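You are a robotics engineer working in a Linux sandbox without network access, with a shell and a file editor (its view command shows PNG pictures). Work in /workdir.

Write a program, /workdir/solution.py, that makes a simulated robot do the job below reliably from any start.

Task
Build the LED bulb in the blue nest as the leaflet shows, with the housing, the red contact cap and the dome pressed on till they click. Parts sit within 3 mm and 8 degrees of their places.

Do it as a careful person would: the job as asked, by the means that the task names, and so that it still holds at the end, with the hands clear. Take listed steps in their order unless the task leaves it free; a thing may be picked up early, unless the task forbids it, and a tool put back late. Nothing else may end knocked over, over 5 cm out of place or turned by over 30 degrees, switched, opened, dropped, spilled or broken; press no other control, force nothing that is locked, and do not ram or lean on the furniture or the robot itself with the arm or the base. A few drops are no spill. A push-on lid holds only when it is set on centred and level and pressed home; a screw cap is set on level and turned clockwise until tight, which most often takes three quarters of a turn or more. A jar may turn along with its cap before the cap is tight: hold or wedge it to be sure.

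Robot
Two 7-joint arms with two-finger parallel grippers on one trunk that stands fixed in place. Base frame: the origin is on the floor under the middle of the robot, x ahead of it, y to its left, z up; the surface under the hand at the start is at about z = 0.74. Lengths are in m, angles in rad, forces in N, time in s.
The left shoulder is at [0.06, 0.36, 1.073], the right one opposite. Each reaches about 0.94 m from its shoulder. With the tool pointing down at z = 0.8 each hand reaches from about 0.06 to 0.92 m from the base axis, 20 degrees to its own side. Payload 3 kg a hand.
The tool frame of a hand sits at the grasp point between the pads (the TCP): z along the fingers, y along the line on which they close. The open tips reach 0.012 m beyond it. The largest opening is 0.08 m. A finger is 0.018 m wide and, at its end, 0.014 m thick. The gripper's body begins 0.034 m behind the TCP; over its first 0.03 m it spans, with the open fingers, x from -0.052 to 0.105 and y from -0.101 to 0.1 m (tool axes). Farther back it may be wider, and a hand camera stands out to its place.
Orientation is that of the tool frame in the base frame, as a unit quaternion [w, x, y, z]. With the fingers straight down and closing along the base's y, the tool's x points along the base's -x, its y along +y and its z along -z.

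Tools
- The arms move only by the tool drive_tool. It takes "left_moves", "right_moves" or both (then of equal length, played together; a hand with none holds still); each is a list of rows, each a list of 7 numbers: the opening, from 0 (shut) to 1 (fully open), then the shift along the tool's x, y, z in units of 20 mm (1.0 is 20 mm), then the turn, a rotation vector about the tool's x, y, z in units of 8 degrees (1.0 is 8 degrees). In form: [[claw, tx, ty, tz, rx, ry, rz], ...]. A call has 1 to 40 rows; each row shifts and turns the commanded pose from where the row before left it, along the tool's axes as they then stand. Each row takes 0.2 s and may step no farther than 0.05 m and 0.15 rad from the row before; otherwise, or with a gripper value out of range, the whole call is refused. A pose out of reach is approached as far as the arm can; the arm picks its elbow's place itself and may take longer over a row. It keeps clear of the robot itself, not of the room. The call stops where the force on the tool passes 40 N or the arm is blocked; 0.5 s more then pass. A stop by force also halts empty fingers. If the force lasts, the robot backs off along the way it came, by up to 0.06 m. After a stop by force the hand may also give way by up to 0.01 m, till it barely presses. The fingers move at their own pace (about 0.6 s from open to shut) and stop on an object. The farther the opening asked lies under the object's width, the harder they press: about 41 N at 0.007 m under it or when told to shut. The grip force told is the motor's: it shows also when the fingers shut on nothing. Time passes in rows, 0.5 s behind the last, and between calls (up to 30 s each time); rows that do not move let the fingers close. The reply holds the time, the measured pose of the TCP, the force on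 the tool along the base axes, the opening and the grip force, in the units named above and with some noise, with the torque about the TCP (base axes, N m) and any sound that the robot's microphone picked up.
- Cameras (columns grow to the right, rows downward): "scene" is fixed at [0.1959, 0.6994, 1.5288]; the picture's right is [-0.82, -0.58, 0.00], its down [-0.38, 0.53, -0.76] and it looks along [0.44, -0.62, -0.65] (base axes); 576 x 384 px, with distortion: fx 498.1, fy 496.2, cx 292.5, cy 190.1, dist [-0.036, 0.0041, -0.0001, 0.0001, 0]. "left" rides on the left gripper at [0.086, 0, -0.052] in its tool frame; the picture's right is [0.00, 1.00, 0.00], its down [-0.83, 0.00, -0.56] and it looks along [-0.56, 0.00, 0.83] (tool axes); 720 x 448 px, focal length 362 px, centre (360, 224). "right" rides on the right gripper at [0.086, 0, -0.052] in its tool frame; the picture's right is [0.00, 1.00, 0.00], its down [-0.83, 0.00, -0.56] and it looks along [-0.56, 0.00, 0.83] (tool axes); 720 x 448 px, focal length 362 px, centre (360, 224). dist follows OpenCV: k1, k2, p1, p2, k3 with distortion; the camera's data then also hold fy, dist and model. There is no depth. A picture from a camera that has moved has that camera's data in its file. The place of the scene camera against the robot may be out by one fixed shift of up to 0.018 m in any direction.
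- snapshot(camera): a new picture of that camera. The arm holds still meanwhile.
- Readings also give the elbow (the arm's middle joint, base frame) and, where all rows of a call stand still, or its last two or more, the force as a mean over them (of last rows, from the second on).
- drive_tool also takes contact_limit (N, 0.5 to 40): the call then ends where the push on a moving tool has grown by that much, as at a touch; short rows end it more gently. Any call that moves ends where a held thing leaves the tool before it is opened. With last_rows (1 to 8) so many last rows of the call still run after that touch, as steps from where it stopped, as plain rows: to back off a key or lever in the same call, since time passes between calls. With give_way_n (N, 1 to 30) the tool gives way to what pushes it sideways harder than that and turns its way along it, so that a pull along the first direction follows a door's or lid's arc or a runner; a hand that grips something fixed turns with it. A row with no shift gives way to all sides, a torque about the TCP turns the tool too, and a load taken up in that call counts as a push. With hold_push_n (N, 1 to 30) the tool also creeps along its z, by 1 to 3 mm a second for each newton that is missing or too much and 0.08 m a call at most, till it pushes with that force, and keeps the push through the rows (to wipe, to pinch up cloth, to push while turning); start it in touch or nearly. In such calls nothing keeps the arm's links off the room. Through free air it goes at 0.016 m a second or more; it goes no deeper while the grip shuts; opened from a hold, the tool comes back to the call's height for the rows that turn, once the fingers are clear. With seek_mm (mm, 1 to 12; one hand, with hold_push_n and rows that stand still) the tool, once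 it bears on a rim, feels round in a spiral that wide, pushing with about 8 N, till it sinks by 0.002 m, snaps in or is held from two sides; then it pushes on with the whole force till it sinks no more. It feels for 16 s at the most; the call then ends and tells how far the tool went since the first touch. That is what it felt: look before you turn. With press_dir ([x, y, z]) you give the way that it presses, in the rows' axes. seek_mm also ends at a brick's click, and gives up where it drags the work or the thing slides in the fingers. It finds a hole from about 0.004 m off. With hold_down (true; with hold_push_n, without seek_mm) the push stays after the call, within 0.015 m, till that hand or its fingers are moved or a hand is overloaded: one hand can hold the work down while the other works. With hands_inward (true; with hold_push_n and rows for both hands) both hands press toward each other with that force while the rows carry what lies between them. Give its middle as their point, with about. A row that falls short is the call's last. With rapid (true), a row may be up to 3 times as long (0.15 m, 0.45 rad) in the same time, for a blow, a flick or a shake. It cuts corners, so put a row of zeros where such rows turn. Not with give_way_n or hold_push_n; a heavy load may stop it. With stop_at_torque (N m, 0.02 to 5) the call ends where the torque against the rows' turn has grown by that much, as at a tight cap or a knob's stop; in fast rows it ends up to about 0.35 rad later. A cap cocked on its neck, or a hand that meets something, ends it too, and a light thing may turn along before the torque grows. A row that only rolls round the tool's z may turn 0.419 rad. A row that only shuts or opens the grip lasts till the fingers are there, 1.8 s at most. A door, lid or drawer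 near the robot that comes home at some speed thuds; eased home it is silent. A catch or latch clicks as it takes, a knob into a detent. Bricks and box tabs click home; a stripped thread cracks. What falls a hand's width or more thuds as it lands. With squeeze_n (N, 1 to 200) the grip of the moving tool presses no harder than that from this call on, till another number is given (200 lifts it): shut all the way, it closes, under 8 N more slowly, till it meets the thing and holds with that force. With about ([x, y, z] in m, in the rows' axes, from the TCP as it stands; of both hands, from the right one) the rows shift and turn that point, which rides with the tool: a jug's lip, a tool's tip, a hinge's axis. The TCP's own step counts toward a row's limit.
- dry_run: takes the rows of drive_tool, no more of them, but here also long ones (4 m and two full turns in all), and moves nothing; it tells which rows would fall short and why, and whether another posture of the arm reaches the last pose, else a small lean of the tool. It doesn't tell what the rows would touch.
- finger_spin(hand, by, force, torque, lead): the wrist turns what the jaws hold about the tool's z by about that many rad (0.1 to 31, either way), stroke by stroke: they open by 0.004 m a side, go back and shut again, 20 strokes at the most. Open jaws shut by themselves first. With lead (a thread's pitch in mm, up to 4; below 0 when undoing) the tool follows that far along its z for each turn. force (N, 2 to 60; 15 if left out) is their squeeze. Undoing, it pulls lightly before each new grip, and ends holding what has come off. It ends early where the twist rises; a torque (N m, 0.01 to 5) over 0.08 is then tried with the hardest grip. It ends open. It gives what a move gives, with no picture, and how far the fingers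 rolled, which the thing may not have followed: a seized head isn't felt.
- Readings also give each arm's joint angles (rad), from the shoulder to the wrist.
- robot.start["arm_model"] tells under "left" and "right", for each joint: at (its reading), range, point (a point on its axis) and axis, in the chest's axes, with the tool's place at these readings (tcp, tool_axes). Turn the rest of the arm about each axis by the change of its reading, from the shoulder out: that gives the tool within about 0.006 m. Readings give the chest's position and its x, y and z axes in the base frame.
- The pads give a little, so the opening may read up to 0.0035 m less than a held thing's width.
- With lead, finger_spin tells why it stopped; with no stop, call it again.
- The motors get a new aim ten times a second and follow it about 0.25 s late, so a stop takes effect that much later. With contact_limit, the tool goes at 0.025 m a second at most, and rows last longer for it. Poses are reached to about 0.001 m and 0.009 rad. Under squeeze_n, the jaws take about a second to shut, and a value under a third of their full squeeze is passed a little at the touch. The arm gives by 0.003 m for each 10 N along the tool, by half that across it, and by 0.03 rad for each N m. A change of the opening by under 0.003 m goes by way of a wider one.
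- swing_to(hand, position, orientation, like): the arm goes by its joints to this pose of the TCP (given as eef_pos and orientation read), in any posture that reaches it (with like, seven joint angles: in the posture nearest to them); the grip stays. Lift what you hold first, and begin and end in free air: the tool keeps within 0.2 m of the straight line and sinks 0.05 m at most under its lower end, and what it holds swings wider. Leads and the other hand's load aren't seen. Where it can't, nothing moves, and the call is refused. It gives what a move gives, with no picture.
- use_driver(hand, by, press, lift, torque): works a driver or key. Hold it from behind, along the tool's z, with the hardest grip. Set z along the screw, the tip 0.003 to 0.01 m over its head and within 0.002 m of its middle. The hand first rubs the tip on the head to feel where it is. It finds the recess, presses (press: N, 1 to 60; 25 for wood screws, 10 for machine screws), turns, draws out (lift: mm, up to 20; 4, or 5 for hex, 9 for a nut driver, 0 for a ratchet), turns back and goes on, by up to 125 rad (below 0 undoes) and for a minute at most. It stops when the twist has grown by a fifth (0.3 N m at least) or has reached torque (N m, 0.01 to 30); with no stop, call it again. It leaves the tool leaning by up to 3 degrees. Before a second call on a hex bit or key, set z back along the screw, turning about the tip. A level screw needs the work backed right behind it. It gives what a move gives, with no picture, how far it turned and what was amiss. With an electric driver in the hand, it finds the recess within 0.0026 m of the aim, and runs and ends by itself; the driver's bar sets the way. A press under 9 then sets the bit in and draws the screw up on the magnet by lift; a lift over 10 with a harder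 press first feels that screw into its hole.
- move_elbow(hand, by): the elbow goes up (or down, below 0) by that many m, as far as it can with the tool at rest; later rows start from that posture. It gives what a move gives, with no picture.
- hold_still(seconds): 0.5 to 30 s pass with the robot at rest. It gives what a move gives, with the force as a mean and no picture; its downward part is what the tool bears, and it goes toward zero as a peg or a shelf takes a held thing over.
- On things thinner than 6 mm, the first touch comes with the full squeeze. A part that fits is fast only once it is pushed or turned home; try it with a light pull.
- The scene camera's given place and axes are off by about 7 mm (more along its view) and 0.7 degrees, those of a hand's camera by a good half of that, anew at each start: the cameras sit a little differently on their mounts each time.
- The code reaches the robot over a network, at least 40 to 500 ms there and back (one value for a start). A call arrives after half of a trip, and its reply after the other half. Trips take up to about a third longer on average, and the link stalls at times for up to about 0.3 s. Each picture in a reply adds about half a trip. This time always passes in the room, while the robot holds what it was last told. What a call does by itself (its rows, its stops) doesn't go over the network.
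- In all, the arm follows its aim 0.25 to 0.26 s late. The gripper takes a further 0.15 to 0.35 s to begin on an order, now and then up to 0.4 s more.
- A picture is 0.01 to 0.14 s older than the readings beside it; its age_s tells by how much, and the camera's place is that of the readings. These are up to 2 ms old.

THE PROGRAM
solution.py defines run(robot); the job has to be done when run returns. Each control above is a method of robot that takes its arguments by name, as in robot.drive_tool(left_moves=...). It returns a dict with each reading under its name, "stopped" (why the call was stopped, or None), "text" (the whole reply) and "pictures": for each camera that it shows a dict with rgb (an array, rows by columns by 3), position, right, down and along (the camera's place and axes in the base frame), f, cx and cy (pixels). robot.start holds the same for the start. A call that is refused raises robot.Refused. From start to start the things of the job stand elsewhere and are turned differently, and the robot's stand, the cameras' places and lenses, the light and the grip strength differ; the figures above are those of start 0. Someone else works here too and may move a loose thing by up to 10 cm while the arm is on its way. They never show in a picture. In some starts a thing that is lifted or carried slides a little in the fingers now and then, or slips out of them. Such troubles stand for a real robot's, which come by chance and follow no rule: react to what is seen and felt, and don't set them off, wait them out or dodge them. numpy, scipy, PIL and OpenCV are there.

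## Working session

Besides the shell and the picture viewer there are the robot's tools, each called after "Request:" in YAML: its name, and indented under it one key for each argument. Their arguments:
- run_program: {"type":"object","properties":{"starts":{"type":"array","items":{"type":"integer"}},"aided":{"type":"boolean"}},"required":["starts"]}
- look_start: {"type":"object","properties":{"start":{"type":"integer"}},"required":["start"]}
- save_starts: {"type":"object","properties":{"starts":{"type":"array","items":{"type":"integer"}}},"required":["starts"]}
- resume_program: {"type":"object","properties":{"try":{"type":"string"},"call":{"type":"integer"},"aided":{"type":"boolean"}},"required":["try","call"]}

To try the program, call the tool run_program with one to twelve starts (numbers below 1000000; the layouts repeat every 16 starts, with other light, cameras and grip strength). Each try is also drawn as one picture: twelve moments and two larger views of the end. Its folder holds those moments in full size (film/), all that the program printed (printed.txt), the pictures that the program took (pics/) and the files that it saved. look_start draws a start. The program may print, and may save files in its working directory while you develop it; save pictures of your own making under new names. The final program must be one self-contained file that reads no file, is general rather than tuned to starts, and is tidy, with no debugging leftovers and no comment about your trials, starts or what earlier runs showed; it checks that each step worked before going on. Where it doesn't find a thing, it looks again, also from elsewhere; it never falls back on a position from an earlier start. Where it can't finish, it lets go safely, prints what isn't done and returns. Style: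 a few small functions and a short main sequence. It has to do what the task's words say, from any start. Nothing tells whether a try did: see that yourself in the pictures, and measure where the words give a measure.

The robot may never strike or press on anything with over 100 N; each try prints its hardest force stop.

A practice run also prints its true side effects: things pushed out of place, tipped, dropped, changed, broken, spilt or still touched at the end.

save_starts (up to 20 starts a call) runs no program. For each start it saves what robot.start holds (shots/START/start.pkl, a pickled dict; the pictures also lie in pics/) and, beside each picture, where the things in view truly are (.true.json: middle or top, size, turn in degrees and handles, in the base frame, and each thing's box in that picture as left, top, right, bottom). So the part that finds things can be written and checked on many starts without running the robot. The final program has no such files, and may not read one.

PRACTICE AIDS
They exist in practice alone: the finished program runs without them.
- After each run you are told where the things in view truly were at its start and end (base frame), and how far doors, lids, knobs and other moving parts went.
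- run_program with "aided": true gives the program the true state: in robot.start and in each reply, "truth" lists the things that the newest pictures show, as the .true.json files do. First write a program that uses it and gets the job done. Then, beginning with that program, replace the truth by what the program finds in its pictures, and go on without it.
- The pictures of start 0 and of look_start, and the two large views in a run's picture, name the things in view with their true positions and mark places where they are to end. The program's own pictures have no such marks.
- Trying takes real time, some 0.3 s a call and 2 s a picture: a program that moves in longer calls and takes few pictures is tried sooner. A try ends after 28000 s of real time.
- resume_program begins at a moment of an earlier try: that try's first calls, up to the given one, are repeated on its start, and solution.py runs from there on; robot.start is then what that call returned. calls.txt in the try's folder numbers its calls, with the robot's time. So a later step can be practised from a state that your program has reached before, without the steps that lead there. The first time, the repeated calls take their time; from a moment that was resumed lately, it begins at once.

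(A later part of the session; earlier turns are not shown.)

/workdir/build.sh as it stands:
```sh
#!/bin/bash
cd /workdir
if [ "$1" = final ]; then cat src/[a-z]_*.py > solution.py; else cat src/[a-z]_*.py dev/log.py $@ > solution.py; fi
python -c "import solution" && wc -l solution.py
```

```bash
cd /workdir && cat src/c_bench.py
```

```text
# ----------------------------------------------------------------------------------------- bench

class Bench:
    """The two arms and what is known of the things on the table."""

    def __init__(self, robot):
        self.robot, self.arms = robot, (Arm(robot, "left"), Arm(robot, "right"))
        self.fixtures, self.offsets = np.zeros((0, 3)), cycle((0, 0.04, 0.02))
        self.loose, self.built, self.doubted, self.tried = {}, {}, [], []

    def arm_near(self, pose):
        return self.arms[int(pose[1, 3] < 0)]

    def obstacles(self, without=None):
        poses = {**self.loose, **self.built}
        return np.vstack([self.fixtures, *(apply(poses[part], part.surface) for part in poses if part is not without)])

    def relief(self, without=None):
        """Cell by cell, the height of the highest thing within 15 mm."""
        points, heights = self.obstacles(without), np.full((len(MAP_X), len(MAP_Y)), TABLE)
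        np.maximum.at(heights, cells_under(points), points[:, 2])
        return cv2.dilate(heights, np.ones((11, 11)))

    def clear_height(self, arm, tools):
        """The height of the tool at which hand and load pass over everything in all these poses."""
        relief, points = self.relief(arm.load), hand_points(round(arm.opening, 3))
        if arm.load:
            points = np.vstack([points, apply(arm.held, arm.load.surface)])
        moved = [(apply(tool, points), tool[2, 3]) for tool in tools]
        return 0.015 + max((relief[cells_under(spots)] - spots[:, 2]).max() + z for spots, z in moved)

    def move(self, arm, goal):
        """Takes the tool up, across and down to goal."""
        height = self.clear_height(arm, arm.way(arm.aim, goal, 0.01, 0.08))
        up, over = (shift(z=max(0, height - pose[2, 3])) @ pose for pose in (arm.aim, goal))
        if not arm.follow((up, 0.012), (over, 0.03 if arm.load else 0.048), (goal, 0.012)):
            raise Trouble(f"the {arm.side} hand does not get through")

    def park(self, but=None):
        for arm in self.arms:
            if arm is not but and norm((arm.pose - arm.parking)[:3, 3]) > 0.01:
                self.move(arm, arm.parking)
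                arm.raise_elbow()

    def travel(self, arm, goal):
        self.park(but=arm)
        self.move(arm, goal)

    def look_at(self, arm, point, side, subject=None):
        """A close view of the point, from about that angle to the side of the arm's bearing."""
        others, tools = self.obstacles(subject) - point, []
        others = others[(others[:, 2] > 0) & (norm(others, axis=1) < 0.16)]
        for distance, share, pitch in grid((0.16, 0.2, 0.25, 0.3), (0, 0.5, 1, 1.5, 2), (-15, 0, 15, 25)):
            tool = viewing(point, arm.bearing(point) + side * share, pitch * DEG, distance)
            sight = (tool @ CAMERA_MOUNT)[:3, 2]
            hidden = subject and (norm(np.cross(others, sight), axis=1) < subject.radius).any()
            cost = 40 * distance + 2 * abs(share - 1) + abs(pitch) / 15 + (10 if hidden else 0)
            tools += [(cost, tool)] if arm.strain(tool) < 10 else []
        for _, tool in sorted(tools, key=lambda entry: entry[0]):
            if tool[2, 3] > self.clear_height(arm, [tool]):
                self.travel(arm, tool)
                return arm.look()
        raise Trouble(f"the {arm.side} hand finds no place to look from")

    def survey_views(self, offset):
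        """Pictures of the whole table by both hands."""
        views = []
        for arm in self.arms:
            for x, y in SURVEY:
                self.travel(arm, viewing((x - offset, (y + offset) * arm.sign, 1.10), 0, -20 * DEG, 0))
                views.append(arm.look())
        return views

    def calibrate(self, views, offset):
        """Finds the nest and calibrates both cameras on it, from different sides and in different parts of the picture."""
        self.fixtures = bulky_points(views, covered_cells(views)[1])
        nest, found = find_nest(views), {}
        for arm in self.arms[::-1]:
            own = [view for view in views if view.arm is arm]
            for yaw, pitch, ahead, aside in CLOSE_UPS:
                heading = turn(z=arm.bearing(nest[:3, 3]) + yaw * DEG * arm.sign)
                tool = nest @ heading @ shift(ahead, aside * arm.sign, 0.105 + offset) @ turn(y=-pitch * DEG) @ DOWN
                tool[2, 3] = max(tool[2, 3], self.clear_height(arm, [tool]))
                while arm.strain(tool) > 10:
                    tool = shift(*(arm.shoulder - tool[:3, 3]) * [0.02, 0.02, 0]) @ tool
                self.travel(arm, tool)
                own.append(arm.look())
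            found[arm] = calibrate(arm, own, nest)
        self.built[NEST] = shift(*found[self.arm_near(nest)][:2, 3], TABLE)

    def survey(self):
        """Maps the table and looks for all parts that are not yet built in; each time from slightly different places."""
        offset = next(self.offsets)
        views = self.survey_views(offset)
        if NEST not in self.built:
            self.calibrate(views, offset)
        nest, (covered, bulky) = self.built[NEST], covered_cells(views)
        heights = block_heights(views, nest, covered)
        self.fixtures = np.vstack([bulky_points(views, bulky), np.c_[CELLS, TABLE + heights][heights > 0]])
        parts = [part for part in STEPS if part not in self.built]
        self.loose = find_parts(parts, views, likely_places(covered, heights, nest), self.loose, self.doubted)


# ---------------------------------------------------------------------------------------- grasps

Hold = namedtuple("Hold", "cost skew held width")
Grasp = namedtuple("Grasp", "cost arm tool width gap over_nest")
SHORT = 3 * MM


def holds(part):
    """Ways to hold the part across its axis; skew is the hand's lean from the axis, held the part's pose in the hand."""
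    for rank, (height, depth, width) in enumerate(part.holds):
        for skew in np.r_[-90:91:10, 150:211:10] * DEG:
            tool = shift(z=height) @ turn(y=skew) @ DOWN @ shift(z=depth - 0.012)
            if clearance(tool, part.surface, hand_boxes(width + 2 * MM)) > 0:
                yield Hold(2 * rank + abs(skew - np.pi * (skew > 2)) / (5 * DEG), skew, inv(tool), width)


def room(tool, points, width, gap):
    """The sideways room for fingers that open from that width by that gap a side; -1 if the hand meets the table."""
    if apply(tool, hand_points(width + 2 * gap))[:, 2].min() < TABLE + 0.8 * MM:
        return -1
    return clearance(tool, points[norm(points - tool[:3, 3], axis=1) < 0.2], hand_boxes(width + 2 * gap, width))


def plan_seating(bench, arm, part, held, width, slack=0.0):
    """The easiest pose of the tool for seating the part, if there is one; a part without a click may sink the last bit."""
    home, points = bench.built[NEST] @ shift(z=part.seat + slack + (0 if part.clicks else SHORT)), bench.obstacles(part)
    tools = [home @ turn(z=arm.bearing(home[:3, 3]) + yaw * DEG) @ inv(held) for yaw in range(-120, 121, 30)]
    return next((tool for tool in sorted(tools, key=arm.strain)
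                 if tool[2, 2] < -0.4 and arm.strain(tool) < np.inf and room(tool, points, width, 0.004) > 2 * MM), None)


def plan_standing(part, held, width):
    """The most upright pose, at height 0, in which the hand can put the part down; one held by its foot stays inverted."""
    skew = np.arctan2(held[0, 2], -held[2, 2])
    for lean in np.linspace(np.clip(skew, -1.1, 1.1) * (abs(skew) < 2), 0, 13):
        pose = turn(y=lean - skew)
        foot, hand = (apply(pose, points)[:, 2].min()
                      for points in (part.surface, apply(inv(held), hand_points(width + 0.016))))
        if hand > foot - 4 * MM:
            break
    return shift(z=-min(foot, hand)) @ pose


def grasps(bench, part, pose, points):
    """The grasps that keep clear of the points.

    over_nest is None where the part has to be set down or handed over, and gripped anew, before it can go in.
    """
    frame, found = standing(pose[:3, 3], pose[:3, 2]), []
    for hold, arm in product(holds(part), bench.arms):
        tools = [frame @ turn(z=spin * DEG) @ inv(hold.held) for spin in range(0, 360, 15)]
        rooms = [(room(tool, points, hold.width, gap), gap, tool) for tool in tools
                 if tool[2, 2] < -0.6 and arm.strain(tool) < 20 for gap in (0.008, 0.003)]
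        rooms = [entry for entry in rooms if entry[0] > 1.5 * MM]
        over_nest = plan_seating(bench, arm, part, hold.held, hold.width) if rooms else None
        if over_nest is not None:
            cost = hold.cost + arm.strain(over_nest)
        elif hold.skew < 2:
            cost = 50 + hold.cost / 10 + tilt(plan_standing(part, hold.held, hold.width)) / (5 * DEG)
        else:
            cost = 55 + hold.cost
        found += [Grasp(cost + arm.strain(tool) + (0.014 - space - gap) / MM + 5 * abs(tool[2, 1]),
                        arm, tool, hold.width, gap, over_nest) for space, gap, tool in rooms]
    return found


def hemmed_in(bench, part):
    """Whether the bulb, as it grows, will take the good grasps on this part away."""
    nest, pose, points = bench.built[NEST], bench.loose[part], bench.obstacles(part)
    if norm((pose - nest)[:2, 3]) > 0.2:
        return False
    bulb = [apply(nest @ shift(z=other.seat), other.surface) for other in STEPS[:STEPS.index(part)]]
    now, later = (min((grasp.cost for grasp in grasps(bench, part, pose, cloud)), default=np.inf)
                  for cloud in (points, np.vstack([points, *bulb])))
    return later > now + 8


def plan_grasp(bench, part, pose):
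    """The best grasp that the arm can carry out; one like an earlier try counts as worse."""
    def cost(grasp):
        return grasp.cost + 4 * sum(earlier.arm is grasp.arm and abs(earlier.tool - grasp.tool).max() < 0.2
                                    and norm((earlier.tool - grasp.tool)[:3, 3]) < 0.01 for earlier in bench.tried)

    for grasp in sorted(grasps(bench, part, pose, bench.obstacles(part)), key=cost)[:40]:
        bench.park(but=grasp.arm)
        onward = [] if grasp.over_nest is None else [shift(z=0.04) @ grasp.over_nest, grasp.over_nest]
        if grasp.arm.reaches(grasp.tool @ shift(z=-0.05), grasp.tool, shift(z=0.08) @ grasp.tool, *onward):
            bench.tried.append(grasp)
            return grasp
    raise Trouble(f"there is no way to grip the {part.name}")


# ------------------------------------------------------------------------------ handling a part

def settled(part, pose, views):
    """The pose, put right if the part seems to stand flat on the mat, a block or a peg."""
    level = TABLE + min((0, 0.010, 0.015, 0.019), key=lambda level: abs(TABLE + level + 0.7 * MM - pose[2, 3]))
    if tilt(pose) < 8 * DEG and abs(pose[2, 3] - level) < 4 * MM:
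        flat = refine(part, shift(*apply(pose, part.middle) - part.middle), views, spread=(0.02, 0.02, 0.02, 1e-5, 1e-5))
        if match(part, flat, views) > match(part, pose, views) - 0.08:
            return shift(*flat[:2, 3], level)
    return pose


def confirm(bench, part, expected, seen, views):
    if likeness(part, seen, views) < 0.55:
        bench.doubted.append((part, expected))
        raise Trouble(f"the {part.name} is not where it was seen")


def examine(bench, part):
    """Takes a close look at a loose part, from two sides unless it plainly stands upright; returns its pose."""
    pose = bench.loose[part]
    arm, middle = bench.arm_near(pose), apply(pose, part.middle)
    views = [bench.look_at(arm, middle, 40 * DEG * arm.sign, part)]
    fitted = refine(part, pose, views)
    if tilt(fitted) > 6 * DEG or match(part, fitted, views) < 0.77:
        views.append(bench.look_at(arm, middle, -40 * DEG * arm.sign, part))
        near = np.arange(-0.012, 0.013, 0.002)
        spots = grid(near, near, [0]) + [*middle[:2], max(TABLE, apply(pose, part.surface)[:, 2].min() - MM)]
        fitted = max(refine(part, pose, views), search(part, views, spots, directions(18 * DEG)),
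                     key=lambda pose: merit(part, pose, views))
    confirm(bench, part, pose, fitted, views)
    bench.loose[part] = settled(part, fitted, views)
    return bench.loose[part]


def squared(part, held):
    """The pose in the hand that the pads bring the part to: midway between them and parallel to them."""
    x, _, z = apply(held, part.middle)
    return shift(x, 0, z) @ turn(y=np.arctan2(held[0, 2], held[2, 2])) @ shift(*-part.middle)


def grip(arm, part, pose, tool, width, gap):
    """Feels its way in to the tool pose and shuts the fingers on the part."""
    arm.follow((tool @ shift(z=-0.006), 0.004), contact_limit=4)
    arm.follow((tool, 0.002), contact_limit=4)
    if norm((arm.pose - tool)[:3, 3]) > 2.5 * MM:
        arm.follow((arm.aim @ shift(z=-sunk(part, inv(tool) @ pose)), 0.005))
        raise Trouble(f"the fingers do not get round the {part.name}")
    arm.set_opening(0)
    arm.load, arm.held, arm.width = part, squared(part, inv(arm.pose) @ pose), width
    if not -0.004 < arm.opening - width < 0.002:
        arm.let_go(gap)
        raise Trouble(f"the {part.name} is not properly between the fingers")


def take(bench, part, pose):
    """Grips the part after a last look from right above it; returns the arm that holds it."""
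    _, arm, tool, width, gap, _ = plan_grasp(bench, part, pose)
    arm.claw = (width + 2 * gap) / 0.08
    bench.travel(arm, tool @ shift(z=-max(0.03, sunk(part, inv(tool) @ pose) + 0.012)))
    views = [arm.look()]
    seen = refine(part, pose, views, spread=(0.02, 0.02, 0.02, 0.003, 0.003))
    confirm(bench, part, pose, seen, views)
    correction = shift(*apply(seen - pose, part.middle)[:2])
    grip(arm, part, correction @ pose, correction @ tool, width, gap)
    return arm


def pick(bench, part):
    """Takes a loose part, by way of the other hand if it lies upside down; returns the arm that holds it."""
    arm = take(bench, part, examine(bench, part))
    del bench.loose[part]
    return hand_over(bench, arm) if arm.held[2, 2] > 0.7 else arm


def hand_over(bench, giver):
    """Passes a load that is held by its foot to the other hand, which faces the first; returns that hand."""
    part, (taker,) = giver.load, set(bench.arms) - {giver}
    meeting = standing((0.5, 0, 1.0), (0, -giver.sign, 0))
    bench.travel(giver, min((meeting @ turn(z=spin * DEG) @ inv(giver.held) for spin in (45, 135, 225, 315)),
                            key=giver.strain))
    check_hold(giver)
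    pose, fingers = giver.pose @ giver.held, apply(giver.pose, hand_points(giver.width))
    ways = [(hold, pose @ turn(z=spin * DEG) @ inv(hold.held)) for hold in holds(part) for spin in (90, -90)]
    hold, tool = min(ways, key=lambda way: way[0].cost + taker.strain(way[1])
                     + 100 * (room(way[1], fingers, way[0].width, 0.008) < MM))
    taker.claw = (hold.width + 0.016) / 0.08
    bench.move(taker, tool @ shift(z=-sunk(part, hold.held) - 0.03))
    grip(taker, part, pose, tool, hold.width, 0.008)
    giver.let_go(0.006)
    return taker


def check_hold(arm):
    """Looks at the load and notes where it now sits in the fingers."""
    part, views = arm.load, [arm.look()]
    poses = [refine(part, arm.pose @ arm.held, views, spread=(0.005, 0.001, 0.005, 0.002, 0.2))]
    if match(part, poses[0], views) < 0.7:
        near, grip = np.arange(-0.012, 0.0121, 0.001), shift(z=part.holds[0, 0])
        slides = grid(near, [0], near) @ arm.pose[:3, :3].T
        for pitch in np.arange(-30, 31, 6) * DEG:
            pose = arm.pose @ arm.held @ grip @ turn(y=pitch) @ inv(grip)
            pose = shift(*slides[views[0].votes(part, pose, slides, ()).argmax()]) @ pose
            poses.append(refine(part, pose, views, spread=(0.005, 0.001, 0.005, 0.002, 0.2), restarts=0))
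    pose = max(poses, key=lambda pose: merit(part, pose, views) + 10 * (pose is poses[0]))
    if match(part, pose, views) > 0.5:
        arm.held = squared(part, inv(arm.pose) @ pose)


def set_down(bench, arm):
    """Stands the load on a free spot of the mat, as upright as the hand can."""
    part, points = arm.load, bench.obstacles(arm.load)
    free = cv2.distanceTransform(np.uint8(bench.relief(part) <= TABLE), cv2.DIST_L2, 3).ravel() * CELL
    free *= (CELLS[:, 0] > 0.42) & (norm(CELLS - bench.built[NEST][:2, 3], axis=1) > 0.15)
    spot = shift(*CELLS[np.argmax(np.minimum(free, 0.07) - 0.15 * norm(CELLS - [0.5, 0], axis=1))], TABLE + MM)
    tools = [spot @ turn(z=yaw * DEG) @ plan_standing(part, arm.held, arm.width) @ inv(arm.held)
             for yaw in range(0, 360, 30)]
    tools.sort(key=lambda tool: (room(tool, points, arm.width, 0.008) < 2 * MM, arm.strain(tool)))
    bench.park(but=arm)
    tool = next((tool for tool in tools if arm.reaches(shift(z=0.08) @ tool, tool)), tools[0])
    bench.move(arm, shift(z=0.012) @ tool)
    arm.follow((shift(z=-2 * MM) @ tool, MM), contact_limit=3)
    bench.loose[part] = arm.pose @ arm.held
    arm.let_go(0.008)


def on_axis(bench, part, height):
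    """The point of a built-in part's axis at that height over the table."""
    foot, axis = bench.built[part][:3, 3], bench.built[part][:3, 2]
    return foot + axis * (TABLE + height - foot[2]) / axis[2]


def press_home(arm, goal, depth):
    """Feels its way down to the goal, moving aside where it is pushed aside; tells whether the load is home."""
    part = arm.load
    for force in (6, 6, 8, 12, 16, 20):
        arm.follow((shift(z=-force / 2 * MM) @ goal, MM), contact_limit=force)
        gap = (arm.pose - goal)[2, 3]
        if arm.clicked and part.clicks or gap < min(depth / 2, SHORT + 1.5 * MM) and (force == 20 or not part.clicks):
            return True
        arm.rest()
        push = arm.force * [1, 1, 0]
        if norm(push) > 0.8:
            aside = shift(*push / norm(push) * 0.7 * MM)
            goal = aside @ goal
            arm.follow((aside @ arm.aim, MM))
        elif gap > depth / 2 and force > 6:
            break
    return False


def insert(bench, arm):
    """Enters the load at the top of the stack, brings it home and lets go."""
    part = arm.load
    mouth, home = on_axis(bench, part.goes_on, part.mouth), on_axis(bench, part.lines_up_with, part.seat)
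    above = max(other.seat + other.height for other in bench.built) + 0.008 - part.mouth

    def holding(point, rise):
        tool = plan_seating(bench, arm, part, arm.held, arm.width, slack=1.5 * MM)
        if tool is None:
            raise Trouble(f"the {part.name} needs a better grip")
        return shift(*point + UP * rise - (tool @ arm.held)[:3, 3]) @ tool

    bench.travel(arm, holding(mouth, above))
    for attempt in range(3):
        check_hold(arm)
        arm.clicked = False
        arm.steer(holding(mouth, 2.5 * MM))
        arm.follow((holding(mouth, -2 * MM), MM), contact_limit=3 if attempt else 6)
        if attempt:
            arm.seek()
        if press_home(arm, holding(home, 0), part.mouth - part.seat):
            arm.let_go(0.004)
            return
        arm.follow((shift(z=(holding(mouth, above) - arm.pose)[2, 3]) @ arm.aim, 0.004))
    raise Trouble(f"the {part.name} does not go in")


def check_stack(bench, part, pressed):
    """Looks at the nest from two sides and notes whether the part sits in its place there, or loose on top."""
    def borne_out(poses):
        return sum(merit(other, pose, views, tuple(poses)) for other, pose in poses.items())

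    nest, stack = bench.built[NEST], (NEST, *STEPS[:STEPS.index(part)])
    arm = next((arm for arm in bench.arms if norm((arm.pose - nest)[:2, 3]) < 0.1), bench.arm_near(nest))
    views = [bench.look_at(arm, apply(nest, UP * (part.seat + part.height)), side * DEG) for side in (-40, 40)]
    near = np.arange(-0.004, 0.005, 0.002)
    spots = apply(nest, grid(near, near, np.arange(part.seat, part.mouth + 0.003, 0.002)))
    pose = search(part, views, spots, [UP], stack)
    below = {other: bench.built[other] for other in stack}
    if match(part, pose, views, stack) > 0.5 and borne_out({**below, part: pose}) > borne_out(below):
        error = apply(inv(nest) @ pose, part.middle) - part.middle - UP * part.seat
        in_place = norm(error[:2]) < 3 * MM and error[2] < 2.7 * MM and tilt(pose) < 7 * DEG
        if pressed if part.clicks else in_place:
            bench.built[part] = shift(z=-error[2]) @ pose
        else:
            bench.loose[part] = pose
    if part in bench.built and HOUSING in stack:
        pose = refine(HOUSING, bench.built[HOUSING], views, (*stack, part), spread=(0.001, 0.001, 0.001, 0.02, 0.02))
        bench.built[HOUSING] = shift(z=(bench.built[HOUSING] - pose)[2, 3]) @ pose


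# -------------------------------------------------------------------------------------- the job

def empty_hands(bench):
    for arm in bench.arms:
        if arm.load:
            set_down(bench, arm)


def find(bench, part):
    """Looks over the table for the part, unless its place is known."""
    if part not in bench.loose:
        bench.survey()
    if part not in bench.loose:
        raise Trouble(f"the {part.name} is not in sight")


def make_way(bench, part):
    """Moves the part to a free spot if the bulb would get in the way of picking it."""
    find(bench, part)
    if hemmed_in(bench, part):
        set_down(bench, pick(bench, part))


def build_in(bench, part):
    """Picks the part, seats it and checks it; a part that has got away is first looked for in the nest."""
    if part not in bench.loose:
        check_stack(bench, part, pressed=False)
    if part not in bench.built:
        find(bench, part)
        insert(bench, pick(bench, part))
        check_stack(bench, part, pressed=True)
    if part not in bench.built:
        raise Trouble(f"the {part.name} does not sit in its place")


def straighten(bench):
    """Takes the finished bulb by its dome and brings it upright if it leans in the nest."""
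    def lean(pose):
        return (apply(pose, DOME.middle) - bench.built[NEST][:3, 3]) * [1, 1, 0]

    if norm(lean(bench.built[DOME])) > 1.6 * MM:
        arm = take(bench, DOME, bench.built[DOME])
        arm.steer(shift(*-lean(arm.pose @ arm.held)) @ arm.pose)
        arm.let_go(0.008)
        check_stack(bench, DOME, pressed=True)
        raise Trouble("the bulb leaned in the nest")


def persist(bench, action, *parts, attempts):
    """Repeats the action till it works, with empty hands and a new look for its part; tells whether it did."""
    for _ in range(attempts):
        try:
            empty_hands(bench)
            action(bench, *parts)
            return True
        except (Trouble, bench.robot.Refused) as trouble:
            print(f"Setback: {trouble}.")
            bench.loose = {part: pose for part, pose in bench.loose.items() if part not in parts}
    return False


def run(robot):
    bench = Bench(robot)
    if persist(bench, Bench.survey, attempts=4):
        for part in STEPS:
            persist(bench, make_way, part, attempts=2)
        for part in STEPS:
            if not persist(bench, build_in, part, attempts=10):
                break
        else:
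            persist(bench, straighten, attempts=3)
    persist(bench, Bench.park, attempts=3)
    missing = [part.name for part in STEPS if part not in bench.built]
    print(f"Not done: {', '.join(missing)} not built in." if missing else "The bulb is built.")
```

```bash
cd /workdir && rm -rf src_021 && cp -r src src_021 && ./build.sh final && ls && cat dev/log.py && cat dev/show.sh && cat dev/sum.py
```

```text
1195 solution.py
build.sh
dev
pics
runs
shots
solution.py
src
src_016
src_018
src_021
start0
tmp


# ---- development log
import pickle, time, traceback
np.set_printoptions(precision=1, suppress=True, linewidth=200)
VIEWS, STATES, LINES, STACK, TRUTH, COUNT = [], [], [], [], {}, [0, 0.0]
TRUE_NAME = {SHELL: 'screw shell', HOUSING: 'lamp housing', DRIVER: 'driver', SINK: 'heat sink', BOARD: 'diode board', CAP: 'contact cap', DOME: 'opal dome'}
BENCH = []
def say(*a):
    LINES.append(f'{COUNT[0]:4d} {COUNT[1]:6.1f} ' + ' ' * len(STACK) + ' '.join(str(x) for x in a))
def off_truth(part, pose):
    t = TRUTH.get(TRUE_NAME.get(part))
    s = f'{part.name} at {apply(pose, part.middle) * 1e3} tilt {tilt(pose) / DEG:.1f}'
    return s + (f' ERR {(apply(pose, part.middle) - t["centre"]) * 1e3} true tilt {t["tilt"]} age {COUNT[0] - t["call"]}' if t else '')
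class Spy:
    def __init__(s, robot): s.r, s.start, s.Refused = robot, robot.start, robot.Refused
    def __getattr__(s, name):
        def call(**k):
            if name == 'drive_tool' and 'HOOK' in globals(): k = HOOK(k) or k
            reply = getattr(s.r, name)(**k)
            COUNT[0] += 1; COUNT[1] = reply.get('clock', COUNT[1])
            if name == 'snapshot':
                for t in reply.get('truth') or []: TRUTH[t['name']] = dict(t, call=COUNT[0])
                s.last = reply
            elif name == 'dry_run':
                if 'every row' not in reply['text']: say('.dry', reply['text'][:200].replace('\n', ' '))
            elif name == 'hold_still':
                if 'press_home' in STACK: say('.rest', np.array(reply['left_force']), np.array(reply['right_force']))
            else:
                side = 'left' if 'left_moves' in k or k.get('hand') == 'left' else 'right'
                rows = k.get(side + '_moves', [])
                heard = [l for l in reply['text'].splitlines() if l.startswith('heard')]
                if name == 'move_elbow': heard = [np.round(reply[side + '_joint angles'], 2).tolist()]
                if 'seek_mm' in k: heard += [l for l in reply['text'].splitlines() if not l.startswith(('left', 'right', 'chest', 'clock', 'heard', 'stopped'))]; k = dict(k, press_dir=0)
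                say('.' + name[:5], side[0], len(rows), {a: b for a, b in k.items() if 'moves' not in a} or '', np.array(reply[side + '_eef_pos']) * 1e3,
                    'F', np.array(reply[side + '_force']), 'w', round(reply[side + '_grip_width'] * 1e3, 1), (reply['stopped'] or '').replace('the force on the tool changed by as much as was asked; the commanded pose now lies on the row\'s line, as far along as the tool got', 'TOUCH'), *heard)
            return reply
        return call
def dev_look(self):
    self.read(self.robot.hold_still(seconds=0.5))
    reply = self.robot.snapshot(camera=self.side)
    pic = dict(reply['pictures'][self.side]); view = View(self, pic)
    pic['rgb'] = cv2.imencode('.png', pic['rgb'])[1]
    VIEWS.append(dict(tag='/'.join(STACK), call=COUNT[0], side=self.side, pose=self.pose, opening=self.opening, mount=self.mount, pic=pic, truth=reply.get('truth'),
                      load=self.load and self.load.name, held=self.held))
    say('.view', len(VIEWS) - 1)
    return view
Arm.look = dev_look
def state():
    b = BENCH[0]
    return dict(call=COUNT[0], fixtures=b.fixtures.astype(np.float32), loose={p.name: q for p, q in b.loose.items()}, built={p.name: q for p, q in b.built.items()},
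                arms=[dict(mount=a.mount, aim=a.aim, claw=a.claw, load=a.load and a.load.name, held=a.held, width=a.width) for a in b.arms])
def traced(name, after=None, owner=None):
    inner = getattr(owner, name) if owner else globals()[name]
    def outer(*a, **k):
        if isinstance(a[0], Bench): BENCH[:] = [a[0]]
        parts = [x.name for x in a if isinstance(x, Part)]
        if name in ('build_in', 'survey'): STATES.append(state())
        say(name, *parts); STACK.append(name + ''.join(':' + p for p in parts)); t = time.process_time()
        try:
            r = inner(*a, **k)
            if after: after(r, *a)
            if time.process_time() - t > 5: say(f'cpu {time.process_time() - t:.0f}')
            return r
        except Trouble as e:
            if not getattr(e, 'told', 0): say('TROUBLE', e)
            e.told = 1
            raise
        finally: STACK.pop()
    setattr(owner, name, outer) if owner else globals().__setitem__(name, outer)
def tell_grasp(g, b, part, q):
    h = inv(g.tool) @ q
    say(f'cost {g.cost:.1f} {g.arm.side} yaw {np.arctan2(-g.tool[0,1],g.tool[1,1])/DEG:.0f} skew {np.arctan2(h[0,2],-h[2,2])/DEG:.0f} roll {g.tool[2,1]/DEG:.0f} gap {g.gap*1e3:.0f} tips {apply(inv(h),[0,0,.012])[2]*1e3:.1f} direct {g.over_nest is not None}')
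def tell_held(arm):
    say('held', arm.held[:3, 3] * 1e3, 'axis', arm.held[:2, 2] / DEG, off_truth(arm.load, arm.pose @ arm.held))
def tell_stack(r, b, *a):
    for p, q in b.built.items(): say('built', off_truth(p, q))
traced('survey', lambda r, b, *a: [say(off_truth(p, q)) for p, q in b.loose.items()], Bench)
traced('calibrate', lambda r, b, *a: say('nest', b.built[NEST][:3, 3] * 1e3, *[(inv(CAMERA_MOUNT) @ a.mount)[:3, 3] * 1e3 for a in b.arms]), Bench)
plain_confirm = confirm
def confirm(b, part, e, q, views):
    say(off_truth(part, q), 'match', [round(float(likeness(part, q, [v])), 2) for v in views]); plain_confirm(b, part, e, q, views)
traced('plan_grasp', tell_grasp)
traced('hemmed_in', lambda r, *a: LINES.pop() if not r else say('YES'))
traced('pick', lambda arm, *a: tell_held(arm))
traced('check_hold', lambda r, arm: tell_held(arm))
traced('check_stack', tell_stack)
for name in ('examine', 'set_down', 'insert', 'build_in', 'press_home', 'hand_over', 'straighten'): traced(name)
plain_run = run
def run(robot):
    try: (globals().get('dev_run') or plain_run)(Spy(robot))
    except Exception:
        say(traceback.format_exc()); print(traceback.format_exc()[-700:])
    finally:
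        open('log.txt', 'w').write('\n'.join(LINES) + '\n')
        pickle.dump(VIEWS, open('views.pkl', 'wb')); pickle.dump(STATES, open('states.pkl', 'wb'))
#!/bin/bash
# show.sh run from to [all]
f=runs/$1/log.txt
awk -v a=${2:-0} -v b=${3:-9999} '$1>=a && $1<=b' $f | if [ -n "$4" ]; then cat; else grep -v '\.view\|\.drive.* w [0-9.]* $\|cpu \| built \|confirmed [a-z ]*$\|check_hold$\|plan_grasp\|hemmed_in\|  pick \|examine'; fi | sed -E 's/^ *([0-9]+) +[0-9.]+ +/\1 /; s/ +/ /g; s/\[ /[/g; s/ \]/]/g; s/.contact_limit.: //; s/ \((left|right) hand\)://; s/true tilt/tt/; s/\.drive/./' | cut -c1-190
import sys,re,glob
for d in sorted(sum((glob.glob('/workdir/runs/'+a+'*') for a in sys.argv[1:]),[]),key=lambda d:(d.split('_')[0],int(d.split('start')[-1]))):
    try: L=open(d+'/log.txt').read().splitlines()
    except OSError: continue
    out=[]; prev=None
    for i,l in enumerate(L):
        w=l.split(); c=w[0] if w else ''
        t=re.sub(r' +',' ',' '.join(w[2:])).replace('[ ','[')
        if t.startswith(('DROP','TROUBLE','YES','hand_over','set_down','Traceback')): out.append(c+' '+t[:60].replace('TROUBLE the ','! ').replace(' has slipped out of the fingers',' out'))
        if 'seek_mm' in t: out.append(c+' SEEK')
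        if t.startswith('.rest') and not out[-1:]==['rest']: out.append('rest')
        if t.startswith('.dry'): out.append(c+' dry')
        m=re.match(r'cost ([\d.]+)',t)
        if m and float(m[1])>8: out.append(c+' '+t.replace(' direct True',''))
        m=re.search(r'match \[(.*)\]',t)
        if m and min(map(float,m[1].split(',')))<.7: out.append(c+' '+t.split(' at ')[0]+' '+m[0])
        m=re.match(r'held \[(.*?)\] axis \[(.*?)\] (.*?) at',t)
        if m:
            h=[float(x) for x in (m[1]+' '+m[2]).split()]
            if prev and prev[0]==m[3] and 'check_hold' in L[i-2] and max(abs(a-b) for a,b in zip(h[:3],prev[1]))>1.8: out.append(f'{c} slide {m[3]} {h[0]-prev[1][0]:.1f} {h[2]-prev[1][2]:.1f}')
            prev=(m[3],h)
        m=re.search(r'^(?:held.*\] |built )?([a-z ]+) at .* ERR \[(.*?)\] true tilt (\d+) age 0',t)
        if m and max(abs(float(x)) for x in m[2].split())>(2 if t.startswith(('held','built')) else 4): out.append(f'{c} ERR {t[:5]} {m[1]} {m[2]}')
        if t.startswith('.drive') and 'stopped' in t and 'TOUCH' not in t: out.append(c+' '+t[t.index('stopped'):][:70])
    snaps=sum('snap' in l for l in L)
    print(d.split('/')[-1],f'snaps {snaps}',*out,sep=' | ')
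```

Request:
run_program:
  starts: [200,201,202,203,204,205,206,207,208,209,210,211]

```text
start 200: the program ran to its end; ended at 441 s after 248 calls; force stops 0; side effects: none; picture: runs/022_start200/film.png
truly, at the start (base frame, m): screw shell middle [0.566, -0.072, 0.753], turned -59.0 degrees; driver middle [0.658, 0.029, 0.774], turned -126.0 degrees; heat sink middle [0.626, -0.481, 0.748], turned 99.0 degrees; diode board middle [0.637, -0.236, 0.759], turned -88.0 degrees; lamp housing middle [0.552, 0.202, 0.764], turned 108.0 degrees; contact cap middle [0.714, 0.029, 0.745], turned 105.0 degrees; opal dome middle [0.516, -0.212, 0.761], turned 10.0 degrees; drilled parts holder middle [0.64, 0.16, 0.749], turned -90.0 degrees; pegged parts holder middle [0.638, -0.266, 0.75], turned -88.0 degrees; leaflet middle [0.943, 0.0, 0.873], turned -91.0 degrees
truly, at the end (base frame, m): screw shell middle [0.64, -0.05, 0.767], turned -62.0 degrees; heat sink middle [0.639, -0.049, 0.822], turned 142.0 degrees; diode board middle [0.638, -0.049, 0.831], turned -75.0 degrees; lamp housing middle [0.64, -0.05, 0.795], turned 88.0 degrees; contact cap middle [0.638, -0.049, 0.841], turned 70.0 degrees; opal dome middle [0.639, -0.05, 0.834], turned 23.0 degrees; pegged parts holder middle [0.638, -0.266, 0.75], turned -88.0 degrees; drilled parts holder middle [0.64, 0.16, 0.749], turned -90.0 degrees
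The bulb is built.

start 201: the program ran to its end; ended at 510 s after 277 calls; force stops 0; side effects: none; picture: runs/022_start201/film.png
truly, at the start (base frame, m): screw shell middle [0.644, 0.294, 0.753], turned -2.0 degrees; driver middle [0.492, 0.032, 0.774], turned -7.0 degrees; heat sink middle [0.46, -0.15, 0.748], turned 113.0 degrees; diode board middle [0.614, -0.23, 0.759], turned -83.0 degrees; lamp housing middle [0.74, 0.193, 0.764], turned 28.0 degrees; contact cap middle [0.517, -0.022, 0.745], turned -125.0 degrees; opal dome middle [0.519, -0.363, 0.761], turned 114.0 degrees; drilled parts holder middle [0.59, 0.16, 0.749], turned -90.0 degrees; pegged parts holder middle [0.618, -0.259, 0.75], turned -83.0 degrees; leaflet middle [0.83, -0.125, 0.873], turned -104.0 degrees
truly, at the end (base frame, m): screw shell middle [0.59, -0.05, 0.767], turned -83.0 degrees; driver middle [0.59, -0.05, 0.807], turned -9.0 degrees; heat sink middle [0.59, -0.05, 0.822], turned 113.0 degrees; lamp housing middle [0.59, -0.05, 0.795], turned 20.0 degrees; contact cap middle [0.59, -0.05, 0.841], turned -124.0 degrees; opal dome middle [0.59, -0.05, 0.834], turned 147.0 degrees; pegged parts holder middle [0.618, -0.259, 0.75], turned -83.0 degrees; drilled parts holder middle [0.59, 0.16, 0.749], turned -90.0 degrees
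Setback: the housing is not where it was seen.
The bulb is built.

start 202: the program ran to its end; ended at 512 s after 277 calls; force stops 0; side effects: none; picture: runs/022_start202/film.png
truly, at the start (base frame, m): screw shell middle [0.77, 0.161, 0.753], turned -46.0 degrees; driver middle [0.777, 0.113, 0.774], turned 56.0 degrees; heat sink middle [0.616, -0.109, 0.755], turned -142.0 degrees; diode board middle [0.594, -0.288, 0.759], turned -76.0 degrees; lamp housing middle [0.519, 0.122, 0.764], turned -10.0 degrees; contact cap middle [0.734, -0.282, 0.745], turned 27.0 degrees; opal dome middle [0.475, -0.377, 0.761], turned 82.0 degrees; drilled parts holder middle [0.577, 0.124, 0.749], turned -69.0 degrees; pegged parts holder middle [0.601, -0.317, 0.75], turned -76.0 degrees
truly, at the end (base frame, m): screw shell middle [0.64, -0.05, 0.767], turned -36.0 degrees; driver middle [0.64, -0.051, 0.807], turned 35.0 degrees; heat sink middle [0.64, -0.051, 0.822], turned 174.0 degrees; lamp housing middle [0.64, -0.05, 0.795], turned -7.0 degrees; contact cap middle [0.64, -0.051, 0.841], turned 53.0 degrees; opal dome middle [0.64, -0.05, 0.834], turned 110.0 degrees; pegged parts holder middle [0.601, -0.317, 0.75], turned -76.0 degrees
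Setback: the housing is not where it was seen.
The bulb is built.

start 203: the program ran to its end; ended at 460 s after 236 calls; force stops 0; side effects: none; picture: runs/022_start203/film.png
truly, at the start (base frame, m): screw shell middle [0.634, 0.064, 0.753], turned 147.0 degrees; driver middle [0.521, -0.163, 0.774], turned 70.0 degrees; heat sink middle [0.534, -0.29, 0.748], turned 64.0 degrees; diode board middle [0.659, -0.208, 0.759], turned -80.0 degrees; lamp housing middle [0.713, 0.055, 0.764], turned -121.0 degrees; contact cap middle [0.704, -0.054, 0.745], turned -125.0 degrees; opal dome middle [0.645, -0.432, 0.761], turned 172.0 degrees; pegged parts holder middle [0.665, -0.237, 0.75], turned -80.0 degrees; drilled parts holder middle [0.64, 0.21, 0.749], turned -90.0 degrees
truly, at the end (base frame, m): screw shell middle [0.64, 0.0, 0.767], turned 145.0 degrees; diode board middle [0.64, 0.0, 0.831], turned -63.0 degrees; lamp housing middle [0.64, 0.0, 0.795], turned -122.0 degrees; contact cap middle [0.64, 0.0, 0.841], turned -93.0 degrees; opal dome middle [0.64, 0.0, 0.834], turned -155.0 degrees; pegged parts holder middle [0.665, -0.237, 0.75], turned -80.0 degrees; drilled parts holder middle [0.64, 0.21, 0.749], turned -90.0 degrees
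The bulb is built.

start 204: the program ran to its end; ended at 602 s after 317 calls; force stops 0; side effects: none; picture: runs/022_start204/film.png
truly, at the start (base frame, m): screw shell middle [0.661, -0.116, 0.753], turned -14.0 degrees; driver middle [0.626, -0.068, 0.774], turned -53.0 degrees; heat sink middle [0.847, -0.024, 0.748], turned 66.0 degrees; diode board middle [0.802, -0.293, 0.759], turned -72.0 degrees; lamp housing middle [0.597, 0.229, 0.764], turned -158.0 degrees; contact cap middle [0.745, -0.005, 0.755], turned -62.0 degrees; opal dome middle [0.631, -0.179, 0.761], turned 92.0 degrees; drilled parts holder middle [0.74, 0.16, 0.749], turned -90.0 degrees; pegged parts holder middle [0.811, -0.321, 0.75], turned -72.0 degrees
truly, at the end (base frame, m): screw shell middle [0.74, -0.05, 0.767], turned 26.0 degrees; lamp housing middle [0.74, -0.05, 0.795], turned -175.0 degrees; contact cap middle [0.74, -0.05, 0.841], turned -82.0 degrees; opal dome middle [0.74, -0.05, 0.834], turned 102.0 degrees
Setback: the heat sink has slipped out of the fingers.
The bulb is built.

start 205: the program ran to its end; ended at 536 s after 269 calls; force stops 0; side effects: none; picture: runs/022_start205/film.png
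truly, at the start (base frame, m): screw shell middle [0.723, 0.368, 0.753], turned -169.0 degrees; driver middle [0.75, 0.234, 0.774], turned 11.0 degrees; heat sink middle [0.706, 0.06, 0.748], turned 127.0 degrees; diode board middle [0.64, -0.11, 0.759], turned -90.0 degrees; lamp housing middle [0.533, 0.173, 0.764], turned 142.0 degrees; contact cap middle [0.623, -0.344, 0.745], turned 20.0 degrees; opal dome middle [0.437, -0.23, 0.761], turned -104.0 degrees; drilled parts holder middle [0.64, 0.31, 0.749], turned -90.0 degrees; pegged parts holder middle [0.64, -0.14, 0.75], turned -90.0 degrees
truly, at the end (base frame, m): screw shell middle [0.64, 0.1, 0.767], turned -166.0 degrees; driver middle [0.64, 0.1, 0.807], turned 2.0 degrees; heat sink middle [0.64, 0.101, 0.822], turned 87.0 degrees; diode board middle [0.64, 0.1, 0.831], turned -82.0 degrees; lamp housing middle [0.64, 0.1, 0.795], turned 133.0 degrees; opal dome middle [0.64, 0.1, 0.834], turned -81.0 degrees; drilled parts holder middle [0.64, 0.31, 0.749], turned -90.0 degrees
Setback: the screw shell is not where it was seen.
The bulb is built.

start 206: the program ran to its end; ended at 444 s after 235 calls; force stops 0; side effects: none; picture: runs/022_start206/film.png
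truly, at the start (base frame, m): screw shell middle [0.697, 0.209, 0.753], turned 24.0 degrees; driver middle [0.656, 0.105, 0.774], turned -43.0 degrees; heat sink middle [0.686, -0.069, 0.748], turned 6.0 degrees; diode board middle [0.506, -0.265, 0.759], turned -82.0 degrees; lamp housing middle [0.494, 0.18, 0.764], turned -121.0 degrees; contact cap middle [0.628, -0.408, 0.745], turned -105.0 degrees; opal dome middle [0.473, -0.168, 0.767], turned 34.0 degrees; drilled parts holder middle [0.59, 0.11, 0.749], turned -90.0 degrees; pegged parts holder middle [0.51, -0.295, 0.75], turned -82.0 degrees; small parts crate middle [0.92, 0.38, 0.785], turned -96.0 degrees; leaflet middle [0.888, -0.05, 0.873], turned -89.0 degrees
truly, at the end (base frame, m): screw shell middle [0.59, -0.1, 0.767], turned -5.0 degrees; driver middle [0.589, -0.1, 0.807], turned -55.0 degrees; heat sink middle [0.589, -0.1, 0.822], turned -29.0 degrees; diode board middle [0.589, -0.1, 0.831], turned -71.0 degrees; lamp housing middle [0.59, -0.1, 0.795], turned -139.0 degrees; opal dome middle [0.59, -0.1, 0.834], turned 52.0 degrees; pegged parts holder middle [0.51, -0.295, 0.75], turned -82.0 degrees
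The bulb is built.

start 207: the program ran to its end; ended at 431 s after 246 calls; force stops 0; side effects: none; picture: runs/022_start207/film.png
truly, at the start (base frame, m): screw shell middle [0.82, 0.289, 0.753], turned 42.0 degrees; driver middle [0.609, 0.054, 0.774], turned 163.0 degrees; heat sink middle [0.596, -0.056, 0.748], turned -46.0 degrees; diode board middle [0.772, -0.202, 0.759], turned -73.0 degrees; lamp housing middle [0.835, 0.363, 0.764], turned -46.0 degrees; contact cap middle [0.741, -0.049, 0.745], turned 13.0 degrees; opal dome middle [0.822, -0.381, 0.765], turned 83.0 degrees; pegged parts holder middle [0.781, -0.231, 0.75], turned -73.0 degrees; drilled parts holder middle [0.74, 0.26, 0.749], turned -90.0 degrees
truly, at the end (base frame, m): screw shell middle [0.74, 0.05, 0.767], turned -12.0 degrees; driver middle [0.74, 0.05, 0.807], turned 169.0 degrees; heat sink middle [0.739, 0.05, 0.822], turned -25.0 degrees; lamp housing middle [0.74, 0.05, 0.795], turned -71.0 degrees; contact cap middle [0.74, 0.05, 0.841], turned 15.0 degrees; opal dome middle [0.74, 0.05, 0.834], turned 131.0 degrees; drilled parts holder middle [0.74, 0.26, 0.749], turned -90.0 degrees
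The bulb is built.

start 208: the program ran to its end; ended at 436 s after 248 calls; force stops 0; side effects: none; picture: runs/022_start208/film.png
truly, at the start (base frame, m): screw shell middle [0.716, 0.197, 0.753], turned 103.0 degrees; driver middle [0.739, 0.478, 0.774], turned 54.0 degrees; heat sink middle [0.608, -0.116, 0.753], turned 177.0 degrees; diode board middle [0.661, -0.063, 0.759], turned -95.0 degrees; lamp housing middle [0.519, 0.163, 0.764], turned 130.0 degrees; contact cap middle [0.582, 0.075, 0.745], turned 51.0 degrees; opal dome middle [0.478, -0.244, 0.761], turned 114.0 degrees; drilled parts holder middle [0.64, 0.36, 0.749], turned -90.0 degrees; leaflet middle [0.9, 0.235, 0.873], turned -84.0 degrees; pegged parts holder middle [0.658, -0.093, 0.75], turned -95.0 degrees
truly, at the end (base frame, m): heat sink middle [0.639, 0.151, 0.822], turned 162.0 degrees; diode board middle [0.638, 0.151, 0.831], turned -85.0 degrees; lamp housing middle [0.64, 0.15, 0.795], turned 140.0 degrees; contact cap middle [0.639, 0.15, 0.841], turned 16.0 degrees; opal dome middle [0.639, 0.15, 0.834], turned 140.0 degrees; drilled parts holder middle [0.64, 0.36, 0.749], turned -90.0 degrees
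The bulb is built.

start 209: the program ran to its end; ended at 533 s after 262 calls; force stops 0; side effects: none; picture: runs/022_start209/film.png
truly, at the start (base frame, m): screw shell middle [0.537, -0.031, 0.752], turned 98.0 degrees; driver middle [0.6, -0.097, 0.774], turned -36.0 degrees; heat sink middle [0.462, 0.023, 0.748], turned 148.0 degrees; diode board middle [0.492, -0.174, 0.759], turned -93.0 degrees; lamp housing middle [0.452, 0.228, 0.764], turned 149.0 degrees; contact cap middle [0.693, -0.019, 0.745], turned 50.0 degrees; opal dome middle [0.634, -0.25, 0.761], turned 38.0 degrees; drilled parts holder middle [0.59, 0.21, 0.749], turned -90.0 degrees; pegged parts holder middle [0.49, -0.204, 0.75], turned -93.0 degrees; leaflet middle [0.837, 0.096, 0.873], turned -87.0 degrees
truly, at the end (base frame, m): screw shell middle [0.59, 0.0, 0.767], turned 133.0 degrees; lamp housing middle [0.59, 0.0, 0.795], turned 128.0 degrees; opal dome middle [0.59, 0.0, 0.834], turned 56.0 degrees; pegged parts holder middle [0.49, -0.204, 0.75], turned -93.0 degrees; drilled parts holder middle [0.59, 0.21, 0.749], turned -90.0 degrees
Setback: the bulb leaned in the nest.
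The bulb is built.

start 210: the program ran to its end; ended at 494 s after 278 calls; force stops 0; side effects: none; picture: runs/022_start210/film.png
truly, at the start (base frame, m): screw shell middle [0.688, 0.236, 0.753], turned -139.0 degrees; driver middle [0.472, 0.38, 0.774], turned 139.0 degrees; heat sink middle [0.703, -0.139, 0.748], turned 21.0 degrees; diode board middle [0.59, -0.11, 0.759], turned -90.0 degrees; lamp housing middle [0.393, 0.193, 0.764], turned 173.0 degrees; contact cap middle [0.763, -0.245, 0.745], turned 95.0 degrees; opal dome middle [0.481, -0.134, 0.761], turned 64.0 degrees; drilled parts holder middle [0.59, 0.31, 0.749], turned -90.0 degrees; pegged parts holder middle [0.59, -0.14, 0.75], turned -90.0 degrees; leaflet middle [0.871, 0.143, 0.873], turned -75.0 degrees
truly, at the end (base frame, m): screw shell middle [0.59, 0.1, 0.767], turned -150.0 degrees; driver middle [0.59, 0.099, 0.807], turned 114.0 degrees; heat sink middle [0.59, 0.099, 0.822], turned 56.0 degrees; diode board middle [0.591, 0.099, 0.831], turned -79.0 degrees; lamp housing middle [0.59, 0.1, 0.795], turned 177.0 degrees; contact cap middle [0.59, 0.099, 0.841], turned 121.0 degrees; opal dome middle [0.59, 0.099, 0.834], turned 75.0 degrees; drilled parts holder middle [0.59, 0.31, 0.749], turned -90.0 degrees; pegged parts holder middle [0.59, -0.14, 0.75], turned -90.0 degrees
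Setback: the heat sink is not where it was seen.
The bulb is built.

start 211: the program ran to its end; ended at 558 s after 268 calls; force stops 0; side effects: none; picture: runs/022_start211/film.png
truly, at the start (base frame, m): screw shell middle [0.694, 0.032, 0.753], turned -114.0 degrees; driver middle [0.749, 0.056, 0.774], turned 104.0 degrees; heat sink middle [0.619, -0.014, 0.754], turned 61.0 degrees; diode board middle [0.61, -0.214, 0.759], turned -81.0 degrees; lamp housing middle [0.763, -0.068, 0.764], turned -37.0 degrees; contact cap middle [0.686, -0.231, 0.745], turned -2.0 degrees; opal dome middle [0.675, -0.371, 0.765], turned 56.0 degrees; drilled parts holder middle [0.64, 0.26, 0.749], turned -90.0 degrees; leaflet middle [0.925, 0.04, 0.873], turned -92.0 degrees; pegged parts holder middle [0.615, -0.244, 0.75], turned -81.0 degrees
truly, at the end (base frame, m): screw shell middle [0.64, 0.05, 0.767], turned -110.0 degrees; lamp housing middle [0.64, 0.05, 0.795], turned -31.0 degrees; opal dome middle [0.64, 0.05, 0.834], turned 134.0 degrees; drilled parts holder middle [0.64, 0.26, 0.749], turned -90.0 degrees; pegged parts holder middle [0.615, -0.244, 0.75], turned -81.0 degrees
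Setback: the dome needs a better grip.
The bulb is built.
```

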